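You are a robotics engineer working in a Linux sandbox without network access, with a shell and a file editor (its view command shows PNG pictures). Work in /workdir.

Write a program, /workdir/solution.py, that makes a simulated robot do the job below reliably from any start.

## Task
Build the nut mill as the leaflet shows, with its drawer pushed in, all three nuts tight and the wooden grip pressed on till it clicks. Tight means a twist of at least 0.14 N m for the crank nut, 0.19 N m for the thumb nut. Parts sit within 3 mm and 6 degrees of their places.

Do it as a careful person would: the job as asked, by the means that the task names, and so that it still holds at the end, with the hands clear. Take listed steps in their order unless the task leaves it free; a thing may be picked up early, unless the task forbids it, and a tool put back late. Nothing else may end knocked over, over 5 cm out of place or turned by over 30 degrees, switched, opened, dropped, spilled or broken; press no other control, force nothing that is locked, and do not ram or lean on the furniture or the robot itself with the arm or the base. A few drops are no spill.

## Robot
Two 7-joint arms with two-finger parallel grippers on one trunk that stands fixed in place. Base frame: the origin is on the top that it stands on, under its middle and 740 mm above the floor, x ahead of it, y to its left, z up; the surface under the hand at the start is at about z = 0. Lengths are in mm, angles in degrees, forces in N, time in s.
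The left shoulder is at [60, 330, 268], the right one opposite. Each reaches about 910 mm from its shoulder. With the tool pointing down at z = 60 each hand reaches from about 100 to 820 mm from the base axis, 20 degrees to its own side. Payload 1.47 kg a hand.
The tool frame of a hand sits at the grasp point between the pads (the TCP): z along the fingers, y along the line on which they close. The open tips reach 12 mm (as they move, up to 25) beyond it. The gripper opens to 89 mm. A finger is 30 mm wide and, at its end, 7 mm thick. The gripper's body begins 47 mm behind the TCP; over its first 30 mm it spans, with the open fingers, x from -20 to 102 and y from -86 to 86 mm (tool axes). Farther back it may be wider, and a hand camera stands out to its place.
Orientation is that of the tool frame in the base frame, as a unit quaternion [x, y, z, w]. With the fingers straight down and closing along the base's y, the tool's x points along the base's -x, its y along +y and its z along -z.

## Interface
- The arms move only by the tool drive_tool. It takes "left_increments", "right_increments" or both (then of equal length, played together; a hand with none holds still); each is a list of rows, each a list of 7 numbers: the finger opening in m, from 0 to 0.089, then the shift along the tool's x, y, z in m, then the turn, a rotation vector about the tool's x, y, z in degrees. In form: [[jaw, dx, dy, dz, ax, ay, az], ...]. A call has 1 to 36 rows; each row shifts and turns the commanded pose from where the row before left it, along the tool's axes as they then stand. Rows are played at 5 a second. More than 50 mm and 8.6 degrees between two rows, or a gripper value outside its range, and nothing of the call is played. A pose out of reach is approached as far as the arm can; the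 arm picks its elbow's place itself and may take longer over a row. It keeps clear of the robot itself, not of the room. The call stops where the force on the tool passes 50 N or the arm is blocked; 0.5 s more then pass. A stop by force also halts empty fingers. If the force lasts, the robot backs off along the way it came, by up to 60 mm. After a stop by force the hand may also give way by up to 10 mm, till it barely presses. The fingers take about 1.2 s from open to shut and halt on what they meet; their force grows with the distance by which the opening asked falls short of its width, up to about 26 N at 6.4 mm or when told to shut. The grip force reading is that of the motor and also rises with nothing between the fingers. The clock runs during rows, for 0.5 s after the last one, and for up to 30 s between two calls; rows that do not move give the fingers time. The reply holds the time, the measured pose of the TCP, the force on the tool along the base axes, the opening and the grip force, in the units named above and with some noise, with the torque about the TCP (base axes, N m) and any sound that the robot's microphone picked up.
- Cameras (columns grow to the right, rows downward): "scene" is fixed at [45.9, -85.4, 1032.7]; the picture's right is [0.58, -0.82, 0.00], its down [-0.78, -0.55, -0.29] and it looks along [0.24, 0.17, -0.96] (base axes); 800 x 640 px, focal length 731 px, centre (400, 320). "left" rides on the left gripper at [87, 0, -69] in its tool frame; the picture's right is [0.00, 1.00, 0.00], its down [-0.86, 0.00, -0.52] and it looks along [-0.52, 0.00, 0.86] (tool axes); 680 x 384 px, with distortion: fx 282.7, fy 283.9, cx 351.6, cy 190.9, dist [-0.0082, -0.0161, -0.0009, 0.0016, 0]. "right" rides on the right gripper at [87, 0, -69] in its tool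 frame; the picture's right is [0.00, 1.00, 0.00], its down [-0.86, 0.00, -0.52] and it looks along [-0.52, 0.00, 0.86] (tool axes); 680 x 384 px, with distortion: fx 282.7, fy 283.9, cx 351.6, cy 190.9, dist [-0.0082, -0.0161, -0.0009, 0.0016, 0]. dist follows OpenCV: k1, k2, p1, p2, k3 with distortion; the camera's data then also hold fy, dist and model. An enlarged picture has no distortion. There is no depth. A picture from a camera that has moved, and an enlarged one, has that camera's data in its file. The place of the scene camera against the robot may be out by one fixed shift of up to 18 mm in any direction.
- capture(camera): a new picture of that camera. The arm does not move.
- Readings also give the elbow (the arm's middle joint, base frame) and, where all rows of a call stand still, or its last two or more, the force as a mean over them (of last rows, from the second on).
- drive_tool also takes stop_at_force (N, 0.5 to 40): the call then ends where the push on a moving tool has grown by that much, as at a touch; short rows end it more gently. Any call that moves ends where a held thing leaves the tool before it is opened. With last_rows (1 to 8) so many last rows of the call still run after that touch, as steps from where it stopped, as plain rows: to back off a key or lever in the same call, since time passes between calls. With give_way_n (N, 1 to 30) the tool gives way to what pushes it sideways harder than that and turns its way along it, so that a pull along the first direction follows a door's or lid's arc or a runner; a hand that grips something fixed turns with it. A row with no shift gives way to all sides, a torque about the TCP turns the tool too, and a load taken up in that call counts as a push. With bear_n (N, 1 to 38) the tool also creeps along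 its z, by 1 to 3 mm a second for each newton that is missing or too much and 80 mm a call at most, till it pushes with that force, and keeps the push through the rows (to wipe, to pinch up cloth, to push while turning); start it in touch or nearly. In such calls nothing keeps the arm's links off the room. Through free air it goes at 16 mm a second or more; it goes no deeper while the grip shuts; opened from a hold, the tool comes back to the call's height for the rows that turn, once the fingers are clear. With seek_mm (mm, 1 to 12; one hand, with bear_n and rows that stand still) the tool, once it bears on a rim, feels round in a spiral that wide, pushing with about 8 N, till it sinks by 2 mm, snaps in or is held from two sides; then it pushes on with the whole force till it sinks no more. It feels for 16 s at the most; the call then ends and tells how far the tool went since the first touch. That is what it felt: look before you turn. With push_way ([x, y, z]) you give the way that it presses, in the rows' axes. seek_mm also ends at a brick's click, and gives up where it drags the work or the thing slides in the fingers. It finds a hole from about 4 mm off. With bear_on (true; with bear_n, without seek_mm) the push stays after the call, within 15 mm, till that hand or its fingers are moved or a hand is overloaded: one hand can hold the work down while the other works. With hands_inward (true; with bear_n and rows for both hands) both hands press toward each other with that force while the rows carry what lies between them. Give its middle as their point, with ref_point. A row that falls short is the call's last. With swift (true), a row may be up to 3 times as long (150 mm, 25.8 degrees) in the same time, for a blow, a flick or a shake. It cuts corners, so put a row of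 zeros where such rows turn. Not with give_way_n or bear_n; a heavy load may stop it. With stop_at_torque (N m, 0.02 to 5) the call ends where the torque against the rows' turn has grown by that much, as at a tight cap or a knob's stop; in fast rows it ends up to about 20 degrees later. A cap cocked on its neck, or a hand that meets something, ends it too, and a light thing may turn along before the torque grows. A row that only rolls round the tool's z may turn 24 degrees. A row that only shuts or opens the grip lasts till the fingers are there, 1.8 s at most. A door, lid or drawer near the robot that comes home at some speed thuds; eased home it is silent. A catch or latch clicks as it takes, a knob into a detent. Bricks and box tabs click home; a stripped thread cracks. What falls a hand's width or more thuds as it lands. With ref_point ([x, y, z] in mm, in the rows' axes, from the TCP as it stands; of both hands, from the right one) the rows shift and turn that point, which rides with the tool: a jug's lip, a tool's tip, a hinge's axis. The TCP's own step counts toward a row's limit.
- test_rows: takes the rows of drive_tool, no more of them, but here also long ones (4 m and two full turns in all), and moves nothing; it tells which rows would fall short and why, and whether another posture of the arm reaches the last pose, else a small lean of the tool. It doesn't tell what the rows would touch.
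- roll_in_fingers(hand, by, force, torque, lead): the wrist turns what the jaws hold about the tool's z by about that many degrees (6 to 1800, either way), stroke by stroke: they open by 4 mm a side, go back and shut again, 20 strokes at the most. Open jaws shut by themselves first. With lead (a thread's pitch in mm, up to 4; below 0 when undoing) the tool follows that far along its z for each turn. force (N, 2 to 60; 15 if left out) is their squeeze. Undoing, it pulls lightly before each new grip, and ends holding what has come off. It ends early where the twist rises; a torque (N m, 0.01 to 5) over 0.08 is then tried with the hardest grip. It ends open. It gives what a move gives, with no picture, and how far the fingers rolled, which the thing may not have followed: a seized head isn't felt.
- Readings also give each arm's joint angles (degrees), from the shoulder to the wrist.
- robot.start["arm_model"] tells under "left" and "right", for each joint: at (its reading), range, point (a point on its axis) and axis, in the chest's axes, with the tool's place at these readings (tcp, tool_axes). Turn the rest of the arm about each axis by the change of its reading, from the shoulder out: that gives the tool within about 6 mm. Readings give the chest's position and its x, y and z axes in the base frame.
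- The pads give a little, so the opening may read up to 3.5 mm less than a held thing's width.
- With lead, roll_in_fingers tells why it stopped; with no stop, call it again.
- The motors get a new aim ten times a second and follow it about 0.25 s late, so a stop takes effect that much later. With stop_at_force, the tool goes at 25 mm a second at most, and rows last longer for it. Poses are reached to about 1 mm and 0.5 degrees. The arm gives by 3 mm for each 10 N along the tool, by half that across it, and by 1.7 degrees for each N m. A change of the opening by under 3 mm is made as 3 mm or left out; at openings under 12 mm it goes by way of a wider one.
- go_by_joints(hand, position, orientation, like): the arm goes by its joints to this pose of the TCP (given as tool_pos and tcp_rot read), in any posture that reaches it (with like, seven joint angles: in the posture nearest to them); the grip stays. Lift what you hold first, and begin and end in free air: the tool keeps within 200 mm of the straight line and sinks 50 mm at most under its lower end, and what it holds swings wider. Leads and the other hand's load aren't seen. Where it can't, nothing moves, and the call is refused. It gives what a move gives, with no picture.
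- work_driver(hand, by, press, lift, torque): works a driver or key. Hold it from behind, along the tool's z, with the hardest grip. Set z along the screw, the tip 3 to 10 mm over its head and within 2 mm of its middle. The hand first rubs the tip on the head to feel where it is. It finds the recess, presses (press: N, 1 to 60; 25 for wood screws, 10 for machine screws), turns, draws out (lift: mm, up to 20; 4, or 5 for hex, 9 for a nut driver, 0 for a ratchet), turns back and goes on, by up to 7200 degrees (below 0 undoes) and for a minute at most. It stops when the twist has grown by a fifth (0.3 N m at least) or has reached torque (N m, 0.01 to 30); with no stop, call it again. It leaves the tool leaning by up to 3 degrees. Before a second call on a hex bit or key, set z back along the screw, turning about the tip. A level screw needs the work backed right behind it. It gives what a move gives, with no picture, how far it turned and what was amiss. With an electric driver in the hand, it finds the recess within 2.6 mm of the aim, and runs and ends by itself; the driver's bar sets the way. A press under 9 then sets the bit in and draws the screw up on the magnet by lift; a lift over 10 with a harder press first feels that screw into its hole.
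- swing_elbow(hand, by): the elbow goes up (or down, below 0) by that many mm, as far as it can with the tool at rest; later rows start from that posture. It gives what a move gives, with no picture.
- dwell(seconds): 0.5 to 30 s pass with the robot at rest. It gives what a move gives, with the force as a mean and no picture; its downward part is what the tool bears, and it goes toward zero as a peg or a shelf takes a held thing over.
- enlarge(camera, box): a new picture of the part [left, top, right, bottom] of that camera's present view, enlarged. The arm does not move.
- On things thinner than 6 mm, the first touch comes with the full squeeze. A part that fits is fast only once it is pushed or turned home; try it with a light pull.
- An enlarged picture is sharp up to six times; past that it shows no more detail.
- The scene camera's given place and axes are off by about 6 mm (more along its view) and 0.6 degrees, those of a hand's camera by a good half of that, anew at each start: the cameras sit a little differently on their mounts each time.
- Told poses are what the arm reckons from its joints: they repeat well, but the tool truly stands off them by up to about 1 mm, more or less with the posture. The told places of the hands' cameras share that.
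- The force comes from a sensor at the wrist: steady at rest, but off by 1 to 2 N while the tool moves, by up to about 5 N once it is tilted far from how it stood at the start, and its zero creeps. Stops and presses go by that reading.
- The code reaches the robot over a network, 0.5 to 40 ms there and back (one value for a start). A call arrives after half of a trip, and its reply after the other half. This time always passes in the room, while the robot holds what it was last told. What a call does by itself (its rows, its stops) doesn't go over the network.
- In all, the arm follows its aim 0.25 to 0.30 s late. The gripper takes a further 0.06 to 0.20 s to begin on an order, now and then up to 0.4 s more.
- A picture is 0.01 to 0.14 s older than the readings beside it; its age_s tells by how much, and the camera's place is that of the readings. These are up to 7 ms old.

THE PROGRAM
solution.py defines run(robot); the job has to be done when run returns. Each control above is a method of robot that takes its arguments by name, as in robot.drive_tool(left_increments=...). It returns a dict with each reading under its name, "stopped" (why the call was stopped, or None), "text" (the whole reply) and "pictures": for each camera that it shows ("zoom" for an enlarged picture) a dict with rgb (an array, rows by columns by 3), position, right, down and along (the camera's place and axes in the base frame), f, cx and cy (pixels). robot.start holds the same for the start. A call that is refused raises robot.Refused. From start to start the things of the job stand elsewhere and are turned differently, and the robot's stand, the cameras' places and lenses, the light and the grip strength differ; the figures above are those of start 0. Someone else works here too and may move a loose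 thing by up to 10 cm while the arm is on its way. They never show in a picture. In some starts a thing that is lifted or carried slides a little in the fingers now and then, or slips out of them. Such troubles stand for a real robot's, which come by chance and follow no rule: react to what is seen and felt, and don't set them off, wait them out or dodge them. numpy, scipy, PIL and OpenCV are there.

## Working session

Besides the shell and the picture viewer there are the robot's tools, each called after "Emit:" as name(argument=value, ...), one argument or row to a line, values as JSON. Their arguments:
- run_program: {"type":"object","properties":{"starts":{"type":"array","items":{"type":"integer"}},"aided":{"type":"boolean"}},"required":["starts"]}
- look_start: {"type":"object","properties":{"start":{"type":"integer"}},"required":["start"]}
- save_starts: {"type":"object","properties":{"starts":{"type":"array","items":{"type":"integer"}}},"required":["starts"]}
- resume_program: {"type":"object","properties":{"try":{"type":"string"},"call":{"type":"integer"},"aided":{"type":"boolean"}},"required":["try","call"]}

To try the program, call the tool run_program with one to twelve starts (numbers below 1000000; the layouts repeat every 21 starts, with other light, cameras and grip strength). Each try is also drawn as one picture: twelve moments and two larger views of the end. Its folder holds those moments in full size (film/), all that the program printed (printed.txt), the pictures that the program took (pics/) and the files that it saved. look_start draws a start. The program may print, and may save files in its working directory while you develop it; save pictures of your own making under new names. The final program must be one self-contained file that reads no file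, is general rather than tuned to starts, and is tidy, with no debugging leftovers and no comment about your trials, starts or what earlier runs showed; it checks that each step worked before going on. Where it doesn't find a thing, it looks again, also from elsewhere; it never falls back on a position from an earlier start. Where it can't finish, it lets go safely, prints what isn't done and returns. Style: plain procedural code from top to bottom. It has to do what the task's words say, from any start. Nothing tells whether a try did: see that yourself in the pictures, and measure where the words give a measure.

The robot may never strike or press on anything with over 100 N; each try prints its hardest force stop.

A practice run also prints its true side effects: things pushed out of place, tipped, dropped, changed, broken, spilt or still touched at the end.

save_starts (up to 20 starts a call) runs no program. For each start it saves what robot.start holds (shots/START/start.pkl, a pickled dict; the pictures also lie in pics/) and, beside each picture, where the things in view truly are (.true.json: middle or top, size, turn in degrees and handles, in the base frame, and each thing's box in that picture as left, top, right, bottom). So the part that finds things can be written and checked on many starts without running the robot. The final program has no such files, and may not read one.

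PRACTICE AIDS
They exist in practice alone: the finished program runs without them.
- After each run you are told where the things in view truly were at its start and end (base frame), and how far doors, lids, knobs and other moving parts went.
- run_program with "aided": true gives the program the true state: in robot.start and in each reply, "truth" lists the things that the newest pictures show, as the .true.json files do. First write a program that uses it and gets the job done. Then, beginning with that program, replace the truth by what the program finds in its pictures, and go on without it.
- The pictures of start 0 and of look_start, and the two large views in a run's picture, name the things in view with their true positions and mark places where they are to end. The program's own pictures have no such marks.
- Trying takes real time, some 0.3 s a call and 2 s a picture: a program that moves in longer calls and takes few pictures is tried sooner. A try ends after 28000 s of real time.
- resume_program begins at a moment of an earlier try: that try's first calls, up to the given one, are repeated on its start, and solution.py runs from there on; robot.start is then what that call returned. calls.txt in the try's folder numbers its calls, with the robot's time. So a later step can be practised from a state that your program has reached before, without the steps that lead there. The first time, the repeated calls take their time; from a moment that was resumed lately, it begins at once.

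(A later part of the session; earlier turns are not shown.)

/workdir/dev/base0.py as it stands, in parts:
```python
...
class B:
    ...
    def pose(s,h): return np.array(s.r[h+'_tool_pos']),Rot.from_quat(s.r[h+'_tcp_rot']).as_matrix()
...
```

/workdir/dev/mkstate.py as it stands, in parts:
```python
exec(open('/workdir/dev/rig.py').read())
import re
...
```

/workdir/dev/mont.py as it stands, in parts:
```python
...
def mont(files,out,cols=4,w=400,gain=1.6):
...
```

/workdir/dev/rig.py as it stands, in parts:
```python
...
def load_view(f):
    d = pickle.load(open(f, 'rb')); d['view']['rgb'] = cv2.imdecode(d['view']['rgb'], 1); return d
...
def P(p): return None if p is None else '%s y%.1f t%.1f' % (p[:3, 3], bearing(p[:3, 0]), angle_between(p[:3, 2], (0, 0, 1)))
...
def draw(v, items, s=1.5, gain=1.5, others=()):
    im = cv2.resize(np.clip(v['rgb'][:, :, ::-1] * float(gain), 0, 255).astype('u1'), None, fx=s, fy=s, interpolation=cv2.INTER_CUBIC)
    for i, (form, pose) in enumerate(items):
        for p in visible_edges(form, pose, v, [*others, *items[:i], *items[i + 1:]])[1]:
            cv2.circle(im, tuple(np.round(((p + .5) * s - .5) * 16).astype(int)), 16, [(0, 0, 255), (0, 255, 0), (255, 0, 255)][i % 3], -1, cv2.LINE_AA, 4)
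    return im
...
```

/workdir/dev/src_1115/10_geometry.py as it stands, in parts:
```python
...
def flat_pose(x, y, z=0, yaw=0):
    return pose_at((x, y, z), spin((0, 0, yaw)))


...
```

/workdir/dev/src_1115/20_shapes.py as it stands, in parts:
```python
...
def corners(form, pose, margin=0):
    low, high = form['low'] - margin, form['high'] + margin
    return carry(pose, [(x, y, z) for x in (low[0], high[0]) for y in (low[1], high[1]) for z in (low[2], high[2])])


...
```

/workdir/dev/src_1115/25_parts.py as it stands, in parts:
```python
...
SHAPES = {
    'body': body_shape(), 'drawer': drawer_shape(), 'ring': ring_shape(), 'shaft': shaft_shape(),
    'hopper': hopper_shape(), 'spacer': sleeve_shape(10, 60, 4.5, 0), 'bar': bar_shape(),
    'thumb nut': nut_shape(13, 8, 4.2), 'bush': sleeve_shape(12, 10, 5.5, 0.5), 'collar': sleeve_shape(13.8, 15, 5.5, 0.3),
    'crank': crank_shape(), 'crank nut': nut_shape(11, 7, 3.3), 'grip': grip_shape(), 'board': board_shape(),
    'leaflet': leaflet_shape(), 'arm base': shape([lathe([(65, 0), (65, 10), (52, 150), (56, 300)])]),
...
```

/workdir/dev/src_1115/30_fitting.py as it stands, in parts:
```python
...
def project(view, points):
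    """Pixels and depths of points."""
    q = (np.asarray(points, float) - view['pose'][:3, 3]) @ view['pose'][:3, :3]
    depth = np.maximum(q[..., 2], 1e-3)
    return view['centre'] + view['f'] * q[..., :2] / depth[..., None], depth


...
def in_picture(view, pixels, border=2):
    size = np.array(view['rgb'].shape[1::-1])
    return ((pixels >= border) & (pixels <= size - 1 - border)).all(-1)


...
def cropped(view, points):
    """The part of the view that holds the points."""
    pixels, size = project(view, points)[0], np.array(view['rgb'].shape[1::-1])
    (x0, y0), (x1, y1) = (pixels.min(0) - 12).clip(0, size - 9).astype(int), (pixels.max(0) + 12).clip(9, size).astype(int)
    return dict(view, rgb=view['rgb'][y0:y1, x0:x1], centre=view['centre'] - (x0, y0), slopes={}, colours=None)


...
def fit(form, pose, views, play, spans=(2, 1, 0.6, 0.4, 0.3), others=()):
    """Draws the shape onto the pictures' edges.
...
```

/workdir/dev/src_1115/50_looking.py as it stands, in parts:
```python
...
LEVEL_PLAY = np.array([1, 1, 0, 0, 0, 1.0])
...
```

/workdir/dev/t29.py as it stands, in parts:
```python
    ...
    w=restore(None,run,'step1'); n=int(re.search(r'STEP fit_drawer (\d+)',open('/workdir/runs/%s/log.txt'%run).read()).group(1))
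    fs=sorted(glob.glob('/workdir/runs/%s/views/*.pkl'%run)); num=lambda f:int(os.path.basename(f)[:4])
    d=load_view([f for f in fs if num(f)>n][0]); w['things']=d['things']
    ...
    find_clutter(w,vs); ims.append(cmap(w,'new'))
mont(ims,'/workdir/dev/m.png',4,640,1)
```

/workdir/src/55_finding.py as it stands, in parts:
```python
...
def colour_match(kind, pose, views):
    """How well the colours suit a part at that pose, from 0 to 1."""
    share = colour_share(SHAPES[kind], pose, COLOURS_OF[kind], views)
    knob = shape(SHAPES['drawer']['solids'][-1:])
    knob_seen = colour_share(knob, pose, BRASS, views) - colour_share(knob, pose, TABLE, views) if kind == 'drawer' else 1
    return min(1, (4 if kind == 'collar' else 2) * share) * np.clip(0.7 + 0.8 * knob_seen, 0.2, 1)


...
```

```bash
cd /workdir; (echo 044_start84 044_start87 044_start95 044_start101 044_start98 038_start22 038_start29 039_start34 038_start28 039_start39 039_start40 044_start99 | tr ' ' '\n' | xargs -P2 -I{} python dev/dry.py {} fresh > dev/o1.txt 2>&1 &) ; grep -n "thumb nut 2" runs/044_start93/log.txt | head -12 | cut -c1-250; grep -n "crank nut" runs/044_start101/log.txt | head -12 | cut -c1-250; cat runs/044_start{93,101,84}/printed.txt; sed -n 51,227p src/55_finding.py
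```

```text
25:   offers thumb nut 2 [('0.15', '[448.7 170.6  61.7] y-0.0 t1.3'), ('0.11', '[302.3 423.6  18.4] y180.0 t177.9'), ('0.09', '[176.1  35.3   0. ] y-0.0 t0.0')]
26:   examined thumb nut 2 [448.7 170.6  61.7] y-0.0 t1.3 3 [('0.12', '[446.1 175.1  70.3] y-45.0 t51.0'), ('0.12', '[446.1 175.1  70.3] y-44.8 t51.3')]
27:   examined thumb nut 2 [302.3 423.6  18.4] y180.0 t177.9 3 [('0.09', '[304.1 424.6  23.8] y-139.5 t161.6'), ('0.06', '[306.3 411.7  33. ] y-105.8 t52.5')]
28:   examined thumb nut 2 [176.1  35.3   0. ] y-0.0 t0.0 3 [('0.03', '[157.8  31.4  24.9] y-169.9 t3.2'), ('0.04', '[151.7  31.4  31.5] y-0.0 t102.6')]
142:STEP thumb nut 2 505 MB 293
148:MISHAP the thumb nut 2 is not to be seen
163:   offers thumb nut 2 [('0.49', '[176.   34.3  -0. ] y0.0 t1.1'), ('0.49', '[175.8  34.4  -0. ] y-0.0 t0.0')]
164:   examined thumb nut 2 [176.   34.3  -0. ] y0.0 t1.1 3 [('0.39', '[174.7  34.9   0. ] y-10.0 t0.0')]
165:STEP thumb nut 2 604 MB 293
166:   measure thumb nut 2 [175.5  34.9  -0. ] y-10.0 t0.0 moved [ 0.8  0.  -0. ] 0.0 score ['0.61']
167:#617 gripped thumb nut 2 t941 [175.5  35.2  28.6] h-70 F [-0.5, 0.2, 0.3] op 25.6 cpu202
168:   held thumb nut 2 [-0.  -0.1 -0. ] 0.24
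26:   offers crank nut [('0.13', '[723.5 242.8  10.8] y90.7 t87.9'), ('0.11', '[ 282.9 -369.8    0.3] y0.0 t1.7'), ('0.10', '[191.1 -39.1   8.9] y-18.4 t89.1'), ('0.10', '[202.8 -41.2  -0. ] y0.0 t0.0'), ('0.10', '[190.6 -55.9  -0. ] y-0.0 t0.0'), ('
28:   examined crank nut [723.5 242.8  10.8] y90.7 t87.9 0 [('0.00', 0)]
30:   examined crank nut [ 282.9 -369.8    0.3] y0.0 t1.7 3 [('0.10', '[ 260.9 -370.7    9.6] y160.8 t69.2'), ('0.10', '[ 266.9 -357.8    3.4] y165.0 t53.9')]
32:   examined crank nut [191.1 -39.1   8.9] y-18.4 t89.1 3 [('0.10', '[198.3 -31.9  10.3] y179.7 t54.2'), ('0.03', '[200.6 -47.3   9.8] y179.5 t58.2')]
34:   examined crank nut [211.1 -17.8   0. ] y0.0 t0.0 3 [('0.12', '[197.2 -30.5  10.1] y-179.4 t58.0'), ('0.06', '[215.  -26.7  12. ] y-165.5 t70.8')]
78:   offers crank nut [('0.36', '[183.  -61.2   2.2] y0.0 t1.0'), ('0.32', '[181.9 -61.6   0. ] y-0.0 t0.0'), ('0.15', '[ 200.7 -537.2    9.4] y-132.9 t89.6'), ('0.10', '[ 261.8 -365.7   -0.1] y0.0 t0.9'), ('0.10', '[ 261.7 -365.4    0. ] y0.0 t0.0'
80:   examined crank nut [183.  -61.2   2.2] y0.0 t1.0 3 [('0.48', '[179.7 -61.   -0. ] y-10.0 t0.0')]
236:   still there crank nut 0.35 2.0932994421877487
261:STEP crank nut 907 MB 285
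263:   measure crank nut [179.1 -61.   -0. ] y-10.0 t0.0 moved [-2.7  0.6 -0. ] 0.0 score ['0.69']
264:#922 gripped crank nut t1522 [179.3 -61.   29. ] h-85 F [-0.2, 0.5, 0.2] op 21.8 cpu321
265:   held crank nut [ 0.2 -0.1  0.1] 0.54
At 858 s: the thumb nut 2 is not to be seen.
The nut mill is built.
At 327 s: the drawer is not where it was.
At 1338 s: the collar has slipped out of the left hand.
The nut mill is built.
At 1050 s: 'NoneType' object is not subscriptable.
At 1152 s: no hand can take the bush.
The nut mill is built.
def grounds_for(kind):
    """The things on which such a part would stand out by its colour."""
    return [name for name in ('body', 'board', 'bar', 'drawer') if COLOURS_OF[name] != COLOURS_OF[kind]]


def grounded(ground, form, pose, shifts):
    """The level shifts, each with the rise that has the shape rest on the relief."""
    skin = carry(pose, surface(form)[::len(surface(form)) // 150 + 1])[:, None] + shifts
    rises = (pick_out(ground, ground['rgb'], skin, 0) - skin[..., 2]).max(0).clip(-carry(pose, surface(form))[:, 2].min())
    return shifts + np.outer(rises, UP)


def likely_places(kind, cells, views, images, count, compact=False):
    """The cells that show the kind's colour in most views; if compact, in a patch no wider than its foot."""
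    hits, seen = np.zeros((2, *cells.shape[:2]), np.float32)
    for view, image in zip(views, images):
        colour = pick_out(view, image, cells, -1)
        hits += np.isin(colour, COLOURS_OF[kind])
        seen += colour >= 0
    size = np.mean((SHAPES[kind]['high'] - SHAPES[kind]['low'])[:2]) / CELL
    share = (hits / (seen + 0.5)) ** 2
    heat = cv2.GaussianBlur(share, (0, 0), 0.3 * size) - cv2.GaussianBlur(share, (0, 0), 0.8 * size)
    if compact and size < 10:
        heat -= cv2.GaussianBlur(share, (0, 0), 1.2 * size)
    heat *= seen > 0
    places, least = [], max(0.01, 0.1 * heat.max())
    while len(places) < (count if size < 12 else count / 3.5) and heat.max() > least:
        row, column = np.unravel_index(heat.argmax(), heat.shape)
        places.append(cells[row, column])
        cv2.circle(heat, (int(column), int(row)), int(0.6 * size) + 1, 0, -1)
    return places


def best_views(views, form, place, others):
    """The views that show best what may stand at the place, cut down to it."""
    reach = np.linalg.norm(form['high'] - form['low']) / 2 + 12
    box = place + np.array([(x, y, z) for x in (-reach, 0, reach) for y in (-reach, 0, reach) for z in (3, form['high'][2])])
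    core, worth = (box + box.mean(0)) / 2, []
    for view in views:
        pixels, depth = project(view, core)
        shown = in_picture(view, pixels) & ~hidden(core, view['pose'][:3, 3], [*view['screens'], *others])
        worth.append(shown.mean() ** 2 * view['f'] / depth.mean())
    return [cropped(views[i], box) for i in np.argsort(worth)[::-1][:4] if worth[i] > 0.3 * max(worth)]


def colour_share(form, pose, wanted, views):
    """How much of the shape's outline is filled with the wanted colours."""
    hits = total = 0
    for view in views:
        inside = silhouette(view, [(form, pose)], -1) & ~silhouette(view, view['screens'])
        hits, total = hits + np.isin(colours(view)[inside], wanted).sum(), total + inside.sum()
    return hits / (total + 20)


def colour_match(kind, pose, views):
    """How well the colours suit a part at that pose, from 0 to 1."""
    share = colour_share(SHAPES[kind], pose, COLOURS_OF[kind], views)
    knob = shape(SHAPES['drawer']['solids'][-1:])
    knob_seen = colour_share(knob, pose, BRASS, views) - colour_share(knob, pose, TABLE, views) if kind == 'drawer' else 1
    return min(1, (4 if kind == 'collar' else 2) * share) * np.clip(0.7 + 0.8 * knob_seen, 0.2, 1)


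def exposure(form, pose, views, others):
    """How far the other things leave the shape in sight, from 0 to 1; a few edges alone may fit by chance."""
    shown, whole = (sum(len(visible_edges(form, pose, view, some)[0]) for view in views) for some in (others, ()))
    return min(1, 1.6 * shown / (whole + 1))


def rated(kind, form, pose, views, others, span=2, free=False):
    """The pose drawn onto the views, after its score; if free, it may also tilt and rise."""
    play = np.array([3, 3, 3, 5, 5, 5]) if free or kind == 'crank' else 3 * LEVEL_PLAY
    pose, match = fit(form, pose, views, play, (1.5 * span, span, 2, 1.2, 0.8), others)
    return match * colour_match(kind, pose, views) * (exposure(form, pose, views, others) if free else 1), pose


def placings(form, axes, place, ground):
    """Poses all round the vertical, each with the shifts that it is to be tried at, and how far apart those are."""
    size = np.linalg.norm(np.ptp(corners(form, pose_at(axes=axes))[:, :2], axis=0))
    grain = max(1.5, size / 35)
    for yaw in range(0, 360, 8 if size > 55 else 15):
        pose, shifts = resting(form, spin((0, 0, yaw)) @ axes, place), level_grid(8 + size / 8, grain)
        if ground:
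            shifts = level_grid(8 + size / 2, grain)
            spots = carry(inverse(pose), middle_of(form, pose) - shifts)
            shifts = grounded(ground, form, pose, shifts[((spots > form['low'] - 7) & (spots < form['high'] + 7)).all(1)])
            pose, shifts = shifted(pose, np.median(shifts, 0)), shifts - np.median(shifts, 0)
        yield pose, shifts, grain


def try_at(work, kind, form, place, views, turns, ground=None):
    """For each stance, the pose near the place that suits the views best, after its score; with a relief, it lies on that."""
    others = things_near(work, place, None)
    views, offers = best_views(views, form, place, others), []
    for axes in turns if views else ():
        count = 1 if kind in (*ROUND, 'shaft') and abs(axes[2, 2]) > 0.999 else 23 if kind in ('body', 'bar') else None
        (pose, _), grain = max(((sweep(form, [pose], views[:2], shifts, grain, others), grain)
                                for pose, shifts, grain in islice(placings(form, axes, place, ground), count)), key=lambda found: found[0][1])
        offers.append(rated(kind, form, pose, views, others, 2 * grain, bool(ground)))
        if kind in HALF_TURNS:
            offers.append(rated(kind, form, half_turned(kind, offers[-1][1]), views, others, 2, bool(ground)))
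        if kind in ('body', 'board'):
            offers += [rated(kind, form, find_near(form, pose, views, 26, 5, others)[0], views, others) for _, pose in offers]
    return offers


def cells_to_search(work, height):
    low, high = work['table']
    if 'body' in work['things']:
        middle = pose_of(work, 'body')[:2, 3]
        low, high = np.maximum(low, middle - 700), np.minimum(high, middle + 700)
    return level_cells(low, high, height)


def best_first(offers):
    return sorted(offers, key=lambda offer: -offer[0])


def best_of(offers):
    return best_first([(0, None), *offers])[0]


def offers_for(work, kind, form, views, images):
    """Poses in which such a thing may stand on the table, after their scores."""
    height = {'body': 55, 'board': 8, 'crank': 12, 'grip': 14, 'spacer': 30}.get(kind, 0.8 * form['high'][2])
    places = likely_places(kind, cells_to_search(work, height), views, images, 10, compact=True)
    return [best_of(try_at(work, kind, form, place * (1, 1, 0), views, stances(kind, False))) for place in places]


def offers_for_fallen(work, kind, views, images):
    """Poses in which such a part may lie after their scores: where something new is seen, anywhere on the table, and on other things."""
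    ground, cells = relief(work), cells_to_search(work, 8)
    heights = pick_out(ground, ground['rgb'], cells, 0)
    then, now = (gap_map(work, work[key])[cell_of(work, cells)] for key in ('first clutter', 'clutter'))
    raised = [unexplained(work, view, but=grounds_for(kind)) for view in views]
    places = []
    for where, z, pictures in ((now < then - 10, 0, images), (now > -1, 0, images), (heights > 0, heights, raised)):
        fresh = likely_places(kind, cells + np.where(where, z, 1e4)[..., None] * UP, views, pictures, 6)
        places += [place for place in fresh if all(np.linalg.norm(place - other) > 12 for other in places)]
    return [best_of(try_at(work, kind, SHAPES[kind], place - 8 * UP, views, stances(kind, True), ground)) for place in places]


def own_support(form, pose, rival, views, others):
    """How far the views bear out the edges that the shape shows at that pose and not at the rival one."""
    total = 0
    for view in views:
        points, _, offset, weight, pixel = edge_misses(form, pose, view, 0.4, others)
        gaps = cdist(project(view, points)[0], visible_edges(form, rival, view, others)[1]).min(1, initial=1e3) * pixel
        total += (weight * np.exp(-(offset / np.hypot(0.4, 0.7 * pixel)) ** 2) - 0.22)[gaps > 2].sum()
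    return total


def pose_from_near(work, kind, place, views):
    """How such a part lies at the place, from close views, after a score."""
    form, ground, others = SHAPES[kind], relief(work), things_near(work, place, None)
    place = np.append(place[:2], min(pick_out(ground, ground['rgb'], place, 0), place[2]))
    turns = stances(kind, True) + [spin((0, tilt, 0)) for tilt in (20, 50, 72, 110, 135, 160) if kind in ROUND]
    pivot = pose_at(HALF_TURNS.get(kind, (form['low'] + form['high']) / 2))

    def refined(pose, turn=(0, 0, 0)):
        pose, match = fit(form, pose @ pivot @ turned(turn) @ inverse(pivot), views, np.array([2, 2, 2, 4, 4, 4]), (3, 2, 1, 0.6, 0.4), others)
        return match * colour_match(kind, pose, views) * exposure(form, pose, views, others), pose

    offers = [refined(pose) for _, pose in best_first(try_at(work, kind, form, place, views, turns, ground))[:6]]
    for turns in (np.vstack([np.eye(3), -np.eye(3)]) * 10, np.eye(3) * 180 * (kind not in TWO_FACED)):
        offers += [refined(pose, turn) for _, pose in best_first(offers)[:1] for turn in turns]
    score, pose = best_of(offers)
    for rival_score, rival in best_first(offers):
        if rival_score > 0.65 * score and angle_between(pose[:3, 2], rival[:3, 2]) > 40 and \
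                own_support(form, rival, pose, views, others) > own_support(form, pose, rival, views, others):
            score, pose = rival_score, rival
    if score and kind in TWO_FACED and tilt_of(pose) > 90:
        pose = pose @ pivot @ turned((180, 0, 0)) @ inverse(pivot)
    if score and tilt_of(pose) < 3:
        pose = fit(form, flat_pose(*pose[:2, 3], pose[2, 3] * (pose[2, 3] > 4), yaw_of(pose)), views, LEVEL_PLAY, others=others)[0]
    return score, pose
```

```bash
cd /workdir; sed -n 1,30p runs/044_start93/log.txt | cut -c1-140 | grep -v "found"; ls runs/044_start93/views | head -48 | tr '\n' ' '; cat > dev/t31.py <<'E'
"""t31.py run x y z first last : crops round a point in all views"""
exec(open('/workdir/dev/rig.py').read())
sys.path.insert(0,'/workdir/dev'); from mont import mont
run=sys.argv[1]; pt=np.array([sys.argv[2:5]],float); a,b=map(int,sys.argv[5:7]); ims=[]
for f in sorted(glob.glob('/workdir/runs/%s/views/*.pkl'%run)):
    if a<=int(os.path.basename(f)[:4])<=b:
        v=load_view(f)['view']; p,dep=project(v,pt)
        if dep[0]>20 and in_picture(v,p,0)[0]:
            r=int(70*v['f']/dep[0]); x,y=p[0].astype(int); im=np.clip(v['rgb'][:,:,::-1]*1.5,0,255).astype('u1')
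            c=cv2.resize(cv2.copyMakeBorder(im,r,r,r,r,0)[y:y+2*r,x:x+2*r],(300,300)); cv2.circle(c,(150,150),2,(0,255,0),-1); cv2.putText(c,str(v['id']),(5,20),0,.6,(0,255,255),1); ims.append(c)
mont(ims,'/workdir/dev/m.png',6,300,1)
E
python dev/t31.py 044_start93 175 35 9 0 135
```

```text
STEP survey 0 MB 91
   no route left [400. 560. 300.] y25.0 t150.0
   no route left [320. 560. 300.] y40.0 t180.0
   leaflet [646.7 125.7  -0. ] y2.0 t0.0 0.21008187485859298 98.0
   leaflet [ 649.8 -576.9   -0. ] y-0.1 t0.0 0.3859638808771996 57.0
   leaflet [644.9 126.3   0. ] y1.8 t0.0 0.30304102834915675 104.0
   leaflet [ 648.3 -574.9    0. ] y0.1 t0.0 0.4164982193771791 58.0
   front 1 3.582559
   lens [  -3.9  -41.5 -102.7] [  -1.6  -38.1 -103.3] body [445.4 173.5   0. ] y-83.7 t0.0 table [  -55. -1000.   750.   625.]
   still there bar 0.58 0.33087094403729933
   still there shaft 0.44 0.3995011065977679
   offers thumb nut 2 [('0.15', '[448.7 170.6  61.7] y-0.0 t1.3'), ('0.11', '[302.3 423.6  18.4] y180.0 t177.9'), ('0.09', '[176.1  35.3   0
   examined thumb nut 2 [448.7 170.6  61.7] y-0.0 t1.3 3 [('0.12', '[446.1 175.1  70.3] y-45.0 t51.0'), ('0.12', '[446.1 175.1  70.3] y-44.8
   examined thumb nut 2 [302.3 423.6  18.4] y180.0 t177.9 3 [('0.09', '[304.1 424.6  23.8] y-139.5 t161.6'), ('0.06', '[306.3 411.7  33. ] y
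   examined thumb nut 2 [176.1  35.3   0. ] y-0.0 t0.0 3 [('0.03', '[157.8  31.4  24.9] y-169.9 t3.2'), ('0.04', '[151.7  31.4  31.5] y-0.0 
STEP fit_drawer 117 MB 293
   plan [] to [445.4 173.5   0. ] y-83.7 t0.0 blockers ['spacer 2']
0005w.pkl 0010w.pkl 0016w.pkl 0022w.pkl 0028w.pkl 0034w.pkl 0040w.pkl 0046w.pkl 0054w.pkl 0060w.pkl 0066w.pkl 0073w.pkl 0079w.pkl 0081.pkl 0083.pkl 0085.pkl 0087.pkl 0089.pkl 0092.pkl 0095.pkl 0097.pkl 0100.pkl 0104.pkl 0106.pkl 0108.pkl 0113.pkl 0115.pkl 0117.pkl 0124.pkl 0136.pkl 0142.pkl 0152.pkl 0160.pkl 0167.pkl 0171.pkl 0178.pkl 0192.pkl 0193.pkl 0200.pkl 0206.pkl 0212.pkl 0218.pkl 0227.pkl 0234.pkl 0237.pkl 0246.pkl 0251.pkl 0264.pkl 
```

View /workdir/dev/m.png

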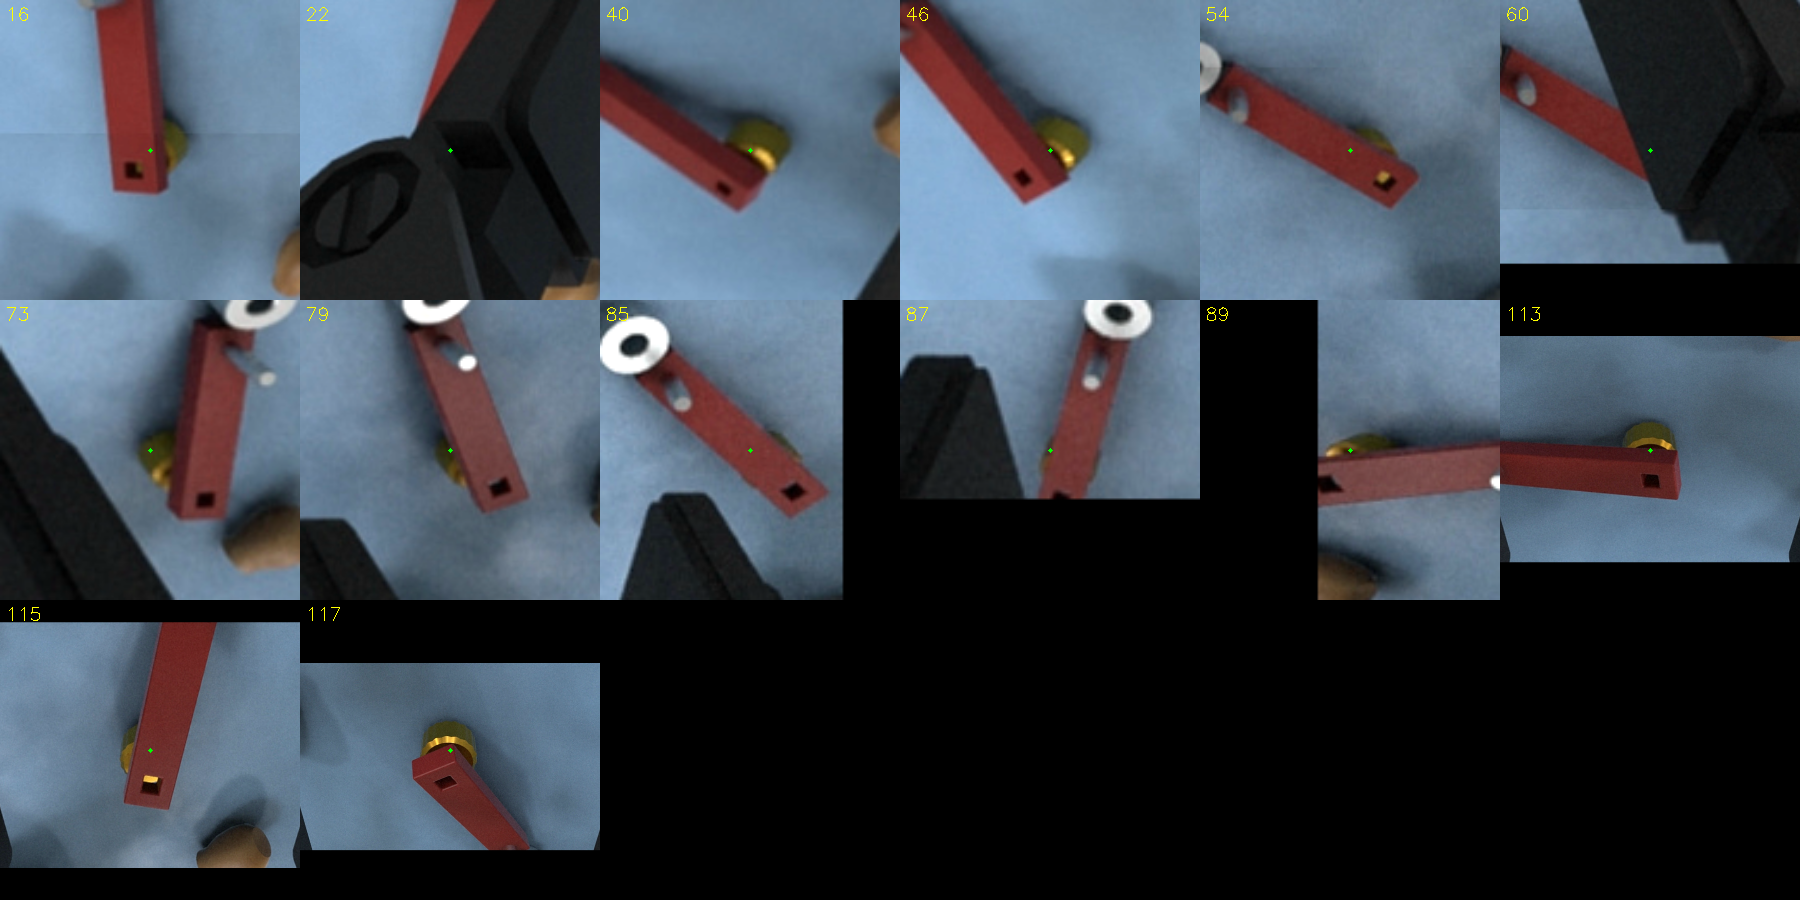

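```bash
cd /workdir; python dev/t31.py 044_start101 180 -61 9 0 135; cat dev/o1.txt; sed -n '/MISHAP/,$p' runs/044_start84/log.txt | grep -v "still there\|rolled\|CHECKP" | sed -n '8,40p' | cut -c1-200
```

```text
  File "solution.py", line 2519, in put_on
    fetch(work, name, suits)
    ~~~~~^^^^^^^^^^^^^^^^^^^
  File "solution.py", line 2100, in fetch
    if take(work, work['builder'], name, holds_on(work, name, pitches), suits):
       ~~~~^^^^^^^^^^^^^^^^^^^^^^^^^^^^^^^^^^^^^^^^^^^^^^^^^^^^^^^^^^^^^^^^^^^
  File "solution.py", line 1960, in take
    expect(work, hand, name, 7, 7.5)
    ~~~~~~^^^^^^^^^^^^^^^^^^^^^^^^^^
  File "solution.py", line 1221, in expect
    if not measure(work, hand, name, reach, swing):
           ~~~~~~~^^^^^^^^^^^^^^^^^^^^^^^^^^^^^^^^
  File "solution.py", line 1214, in measure
    log('   measure', name, P(pose), 'moved', (pose - rough)[:3, 3], '%.1f' % wrap(yaw_of(pose) - yaw_of(rough)), 'score', ['%.2f' % o[0] for o in offers])
                            ~^^^^^^
  File "solution.py", line 2839, in P
    def P(p): return '%s y%.1f t%.1f' % (p[:3, 3], bearing(p[:3, 0]), angle_between(p[:3, 2], (0, 0, 1)))
                                         ~^^^^^^^
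TypeError: 'NoneType' object is not subscriptable

STEP make_safe 566 MB 281
STEP survey 567 MB 281
   no route left [320. 560. 300.] y40.0 t180.0
   no route left [363.2 563.4 300. ] y23.0 t158.8
   no route left [351.3 562.3 300. ] y29.6 t175.2
   no route left [320. 560. 300.] y40.0 t180.0
   offers bush [('0.39', '[ 331.  -334.9   -0.1] y0.0 t2.3'), ('0.37', '[ 331.6 -334.9   -0. ] y0.0 t0.0'), ('0.35', '[565.  249.9  11.6] y0.8 t101.8'), ('0.19', '[ 417.8 -324.9   12.2] y170.0 t83.7')
   no route left [320. 560. 300.] y40.0 t180.0
   examined bush [ 331.  -334.9   -0.1] y0.0 t2.3 3 [('0.27', '[ 331.4 -335.3   -1.9] y9.9 t3.7'), ('0.29', '[ 381.1 -342.9    7.6] y-29.9 t48.8')]
   examined bush [565.  249.9  11.6] y0.8 t101.8 3 [('0.23', '[570.1 264.1  11.3] y119.8 t74.5'), ('0.42', '[568.9 216.7  28.8] y-179.2 t82.6')]
STEP bush 659 MB 281
MISHAP no hand can take the bush
STEP make_safe 659 MB 281
```

View /workdir/dev/m.png

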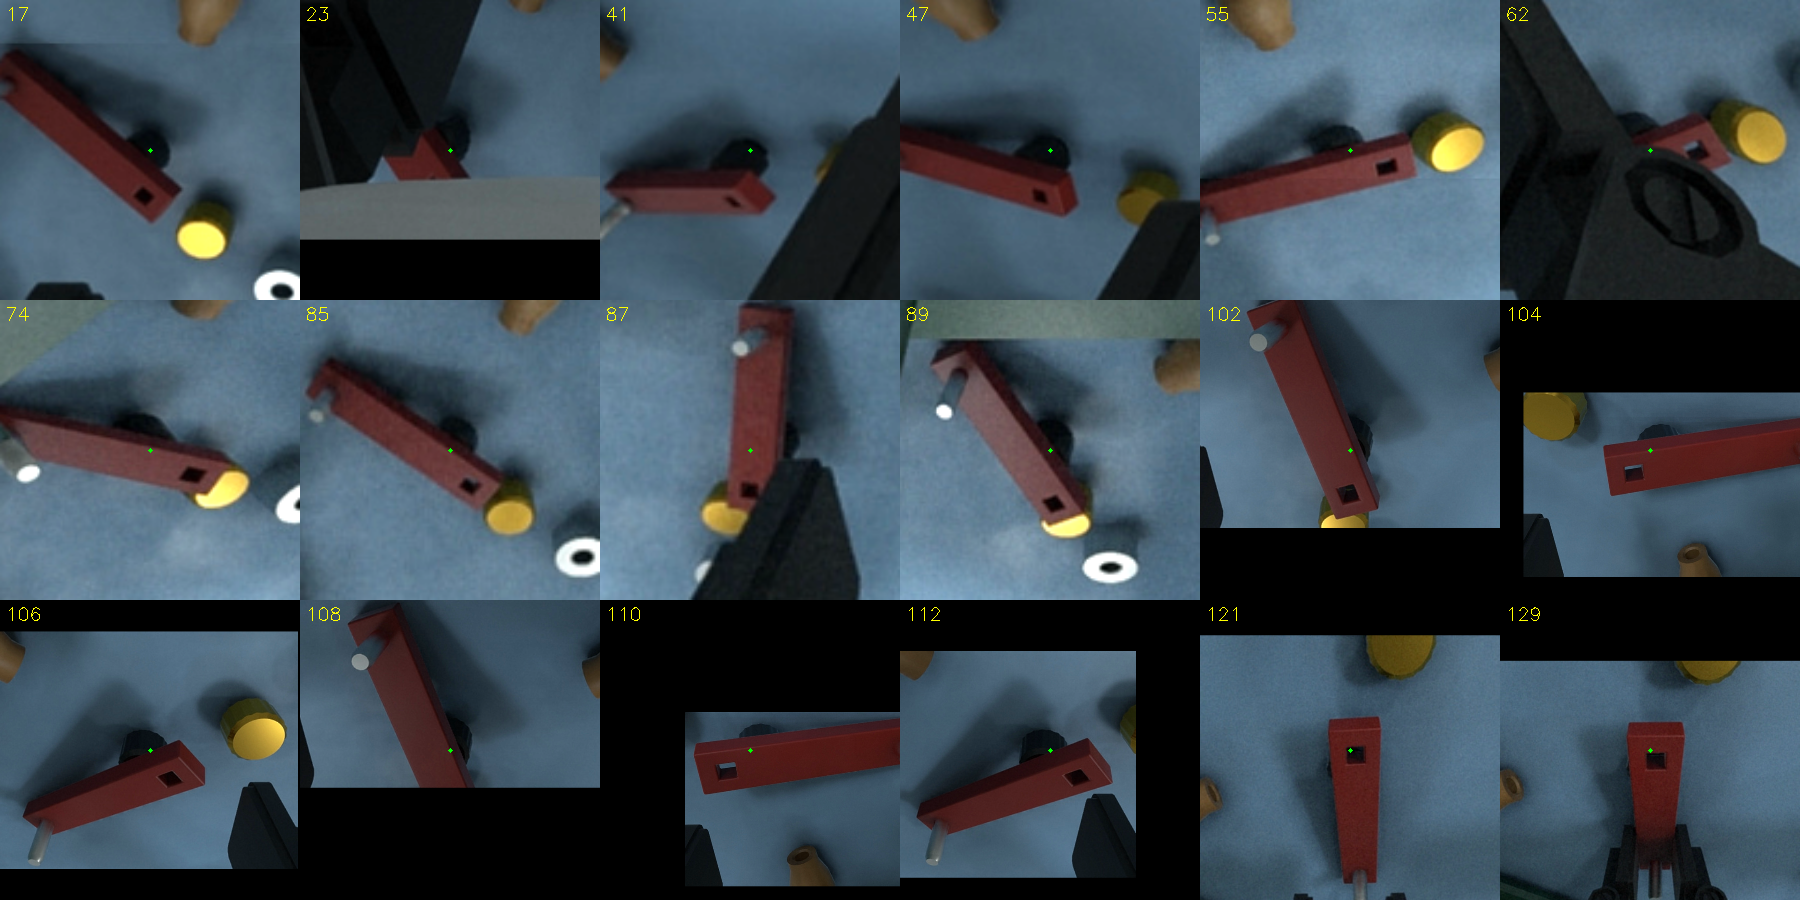

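```bash
cd /workdir; grep -n "found bush\|found collar\|leaflet \[" runs/044_start84/log.txt; sed -n '/MISHAP no hand/,/down bush/p' runs/044_start84/log.txt | grep -v "rolled\|CHECKP\|no route" | cut -c1-420; grep "offers bush" runs/044_start84/log.txt | head -1 | cut -c1-500; python dev/t31.py 044_start84 568 217 25 640 660; cat dev/o1.txt
```

```text
7:   leaflet [650.2  60.2   0. ] y-0.4 t0.0 0.15402763454156193 102.0
8:   leaflet [ 646.5 -678.4   -0. ] y0.1 t0.0 0.20863077648207373 49.0
9:   leaflet [647.8  59.1   0. ] y0.1 t0.0 0.31739700733318593 110.0
10:   leaflet [ 647.1 -685.2    0. ] y-0.1 t0.0 0.3966055325104624 49.0
19:   found collar [505.9   2.6   0. ] y-0.0 t0.0 0.39
25:   found bush [ 269.2 -291.4    0. ] y0.0 t0.0 0.33
MISHAP no hand can take the bush
STEP make_safe 659 MB 281
STEP survey 660 MB 281
   still there body 0.35 0.1588577603465994
   still there board 0.38 0.8974356838884975
   still there bush 0.13 1.1499834590865354
   still there collar 0.37 0.37115601175000057
   still there crank 0.63 0.7530960009175778
   still there crank nut 0.36 0.5333063093301996
   still there grip 0.35 0.6225423939349268
   offers bush [('0.49', '[ 330.3 -335.1   -0.9] y-0.0 t2.4'), ('0.48', '[ 330.4 -335.1   -1. ] y-0.0 t2.2'), ('0.44', '[ 330.8 -335.3   -0. ] y0.0 t0.0'), ('0.20', '[ 553.9 -115.2   28.8] y-25.3 t88.8'), ('0.19', '[ -48.9 -208.6   13. ] y119.6 t89.6'), ('0.19', '[565.8 -96.9  29.6] y152.1 t88.9')]
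   examined bush [ 330.3 -335.1   -0.9] y-0.0 t2.4 3 [('0.30', '[ 330.9 -335.4    0. ] y9.9 t0.0'), ('0.25', '[ 374.1 -365.2    9.9] y-13.8 t63.3')]
   examined bush [ 553.9 -115.2   28.8] y-25.3 t88.8 3 [('0.27', '[ 562.5 -102.     8.6] y90.1 t89.9'), ('0.27', '[ 562.5 -108.     7.9] y-91.0 t89.8')]
   examined bush [ -48.9 -208.6   13. ] y119.6 t89.6 3 [('0.14', '[ -45.4 -186.9   10.2] y-180.0 t66.4'), ('0.30', '[ -69.4 -141.5   12. ] y-42.9 t78.8')]
   examined bush [565.8 -96.9  29.6] y152.1 t88.9 3 [('0.17', '[559.8 -90.9  11.1] y129.1 t82.6'), ('0.13', '[ 573.9 -110.6   28.1] y-151.7 t70.9')]
STEP bush 774 MB 281
   measure bush [ 329.8 -336.9    0. ] y9.9 t0.0 moved [-1.1 -1.5 -0. ] 0.0 score ['0.37']
#790 gripped bush t1367 [ 330.9 -324.8   27.7] h-95 F [-0.2, 0.9, -0.3] op 23.7 cpu267
   held bush [ 0.1 -0.1  0.1] 0.42
   slid? bush [0. 0. 0.] [ 0. -0.  0.] ['1.34', '1.07', '1.07', '1.19', '1.19'] 
#811 set down bush short -0.0 [ 280. -185.    0.] y-65.0 t0.0 t1392 [ 290.8 -182.5   27.7] h-170 F [-0.3, 0.6, 0.5] op 23.7 cpu269
   offers bush [('0.39', '[ 331.  -334.9   -0.1] y0.0 t2.3'), ('0.37', '[ 331.6 -334.9   -0. ] y0.0 t0.0'), ('0.35', '[565.  249.9  11.6] y0.8 t101.8'), ('0.19', '[ 417.8 -324.9   12.2] y170.0 t83.7'), ('0.19', '[ 529.1 -437.2   12.7] y-2.2 t95.0'), ('0.19', '[329.7  85.9  63.1] y0.0 t0.8')]
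```

View /workdir/dev/m.png

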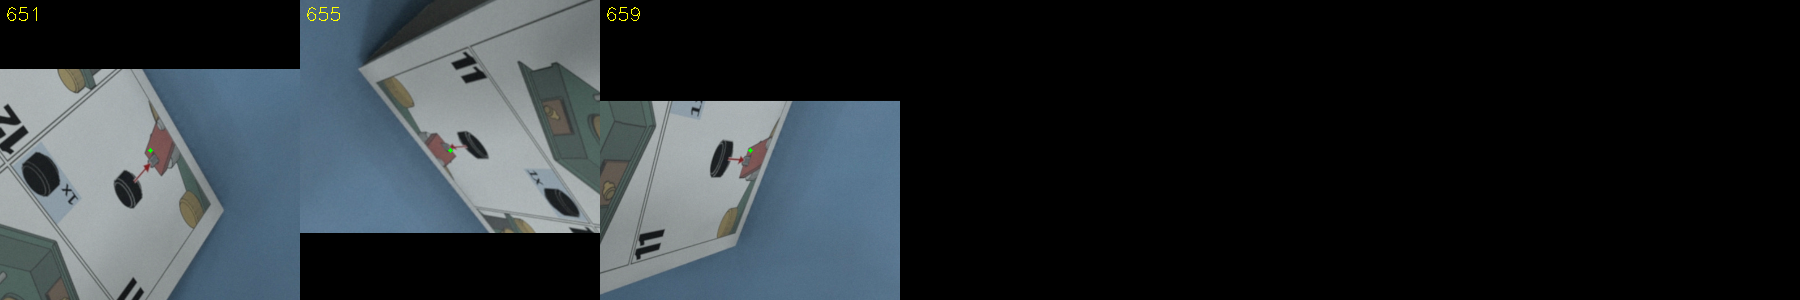

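```bash
cd /workdir; cat dev/o1.txt; df -h /workdir | tail -1; cat > dev/t32.py <<'E'
exec(open('/workdir/dev/rig.py').read())
sys.path.insert(0,'/workdir/dev'); from mont import mont
ims=[]; pose=flat_pose(330.9,-335.4); f=SHAPES['bush']
for g in sorted(glob.glob('/workdir/runs/044_start84/views/*.pkl')):
    i=int(os.path.basename(g)[:4])
    if (640<i<650 or 735<i<792) and not g.endswith('w.pkl'):
        v=load_view(g)['view']; p,d=project(v,pose[None,:3,3])
        if d[0]>20 and in_picture(v,p,0)[0]:
            v=cropped(v,corners(f,pose,12)); q,m=fit(f,pose,[v],3*LEVEL_PLAY); print(i,P(q),m,colour_match('bush',q,[v])); ims.append(draw(v,[(f,q)],3))
mont(ims,'/workdir/dev/m.png',4,450,1)
E
python dev/t32.py; grep -n "'bush'" src/25_parts.py; sed -n '/^def fit(/,/^def /p;/^def edge_misses/,/^def /p' src/30_fitting.py
```

```text
044_start84 OK missing [] sim 491 cpu 43 moved ['crank', 'grip'] drags 1 noroute 3 slow [] []
044_start87 OK missing [] sim 496 cpu 43 moved ['spacer', 'bush'] drags 3 noroute 2 slow [] []
At 363 s: the crank nut is not to be seen.
At 378 s: the crank nut is not to be seen.
044_start101 FAILED fitting the crank nut missing ['crank nut'] sim 379 cpu 29 moved ['crank', 'grip'] drags 0 noroute 2 slow [] []
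/dev/vda        252G   11G   71G  14% /
642 [ 330.8 -333.8   -0. ] y0.0 t0.0 0.5396852511265448 1.0
646 [ 331. -336.   -0.] y-0.0 t0.0 0.06460984574776375 0.010712372790573112
784 [ 331.  -336.4   -0. ] y-0.0 t0.0 0.3504691695325171 1.0
791 [ 330.6 -335.7    0. ] y0.0 t0.0 0.28483646636179083 0.19377792487175244
8:         'bush', 'collar', 'crank', 'crank nut', 'grip')
9:ROUND = ('ring', 'hopper', 'spacer', 'thumb nut', 'bush', 'collar', 'crank nut', 'grip')
10:TWO_FACED = ('spacer', 'bush', 'collar', 'bar')
127:    'thumb nut': nut_shape(13, 8, 4.2), 'bush': sleeve_shape(12, 10, 5.5, 0.5), 'collar': sleeve_shape(13.8, 15, 5.5, 0.3),
def edge_misses(form, pose, view, span, others=()):
    """For each edge point: itself, the way in space across it, the picture's offset, a weight, a pixel's size."""
    points, pixels, normals, depth = visible_edges(form, pose, view, others)
    if len(points) < 3:
        return np.zeros((0, 3)), np.zeros((0, 3)), *np.zeros((3, 0))
    scale = view['f'] / depth
    span = max(span, 2 / np.median(scale))
    steps = np.linspace(-1.5 * span, 1.5 * span, 37)
    probes = pixels[:, None] + steps[:, None] * (normals * scale[:, None])[:, None]
    strength = edge_strength(view, probes, normals, span * np.median(scale) / 8)
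    left, mid, right = strength[:, :-2], strength[:, 1:-1], strength[:, 2:]
    worth = ((mid > left) & (mid >= right)) * mid / (mid + 0.06) * np.exp(-(steps[1:-1] / span) ** 2)
    pick = np.arange(len(points)), worth.argmax(1)
    bend = np.minimum(left[pick] - 2 * mid[pick] + right[pick], -1e-9)
    offset = steps[1:-1][pick[1]] + (steps[1] - steps[0]) * ((left[pick] - right[pick]) / (2 * bend)).clip(-1, 1)
    slant = (normals * (pixels - view['centre'])).sum(1) / view['f']
    weight = (worth[pick] > 0) * mid[pick] ** 2 / (mid[pick] ** 2 + 0.03 ** 2)
    return points, np.c_[normals, -slant] @ view['pose'][:3, :3].T, offset, weight, 1 / scale


def fit(form, pose, views, play, spans=(2, 1, 0.6, 0.4, 0.3), others=()):
def fit(form, pose, views, play, spans=(2, 1, 0.6, 0.4, 0.3), others=()):
    """Draws the shape onto the pictures' edges.

    play tells how far it may shift along and turn about the base's axes (six standard deviations).
    Gives the pose and the share of its edges that the pictures bear out.
    """
    play, moved, match = np.maximum(play, 1e-4), np.zeros(6), 0.0
    for span in spans:
        points, ways, offset, weight, pixel = map(np.concatenate, zip(*(
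            edge_misses(form, pose, view, span, others) for view in views)))
        if len(points) < 12:
            return pose, 0.0
        rates = np.c_[ways, np.radians(np.cross(points - pose[:3, 3], ways))]
        step, miss = robust_step(rates, offset, weight, max(span, np.median(pixel)), play, moved)
        moved += step
        pose = pose_at(pose[:3, 3] + step[:3], spin(step[3:]) @ pose[:3, :3])
        match = np.mean(weight * np.exp(-(miss / np.hypot(0.3, 0.7 * pixel)) ** 2))
    return pose, match


def robust_step(rates, offset, weight, span, play, moved):
```

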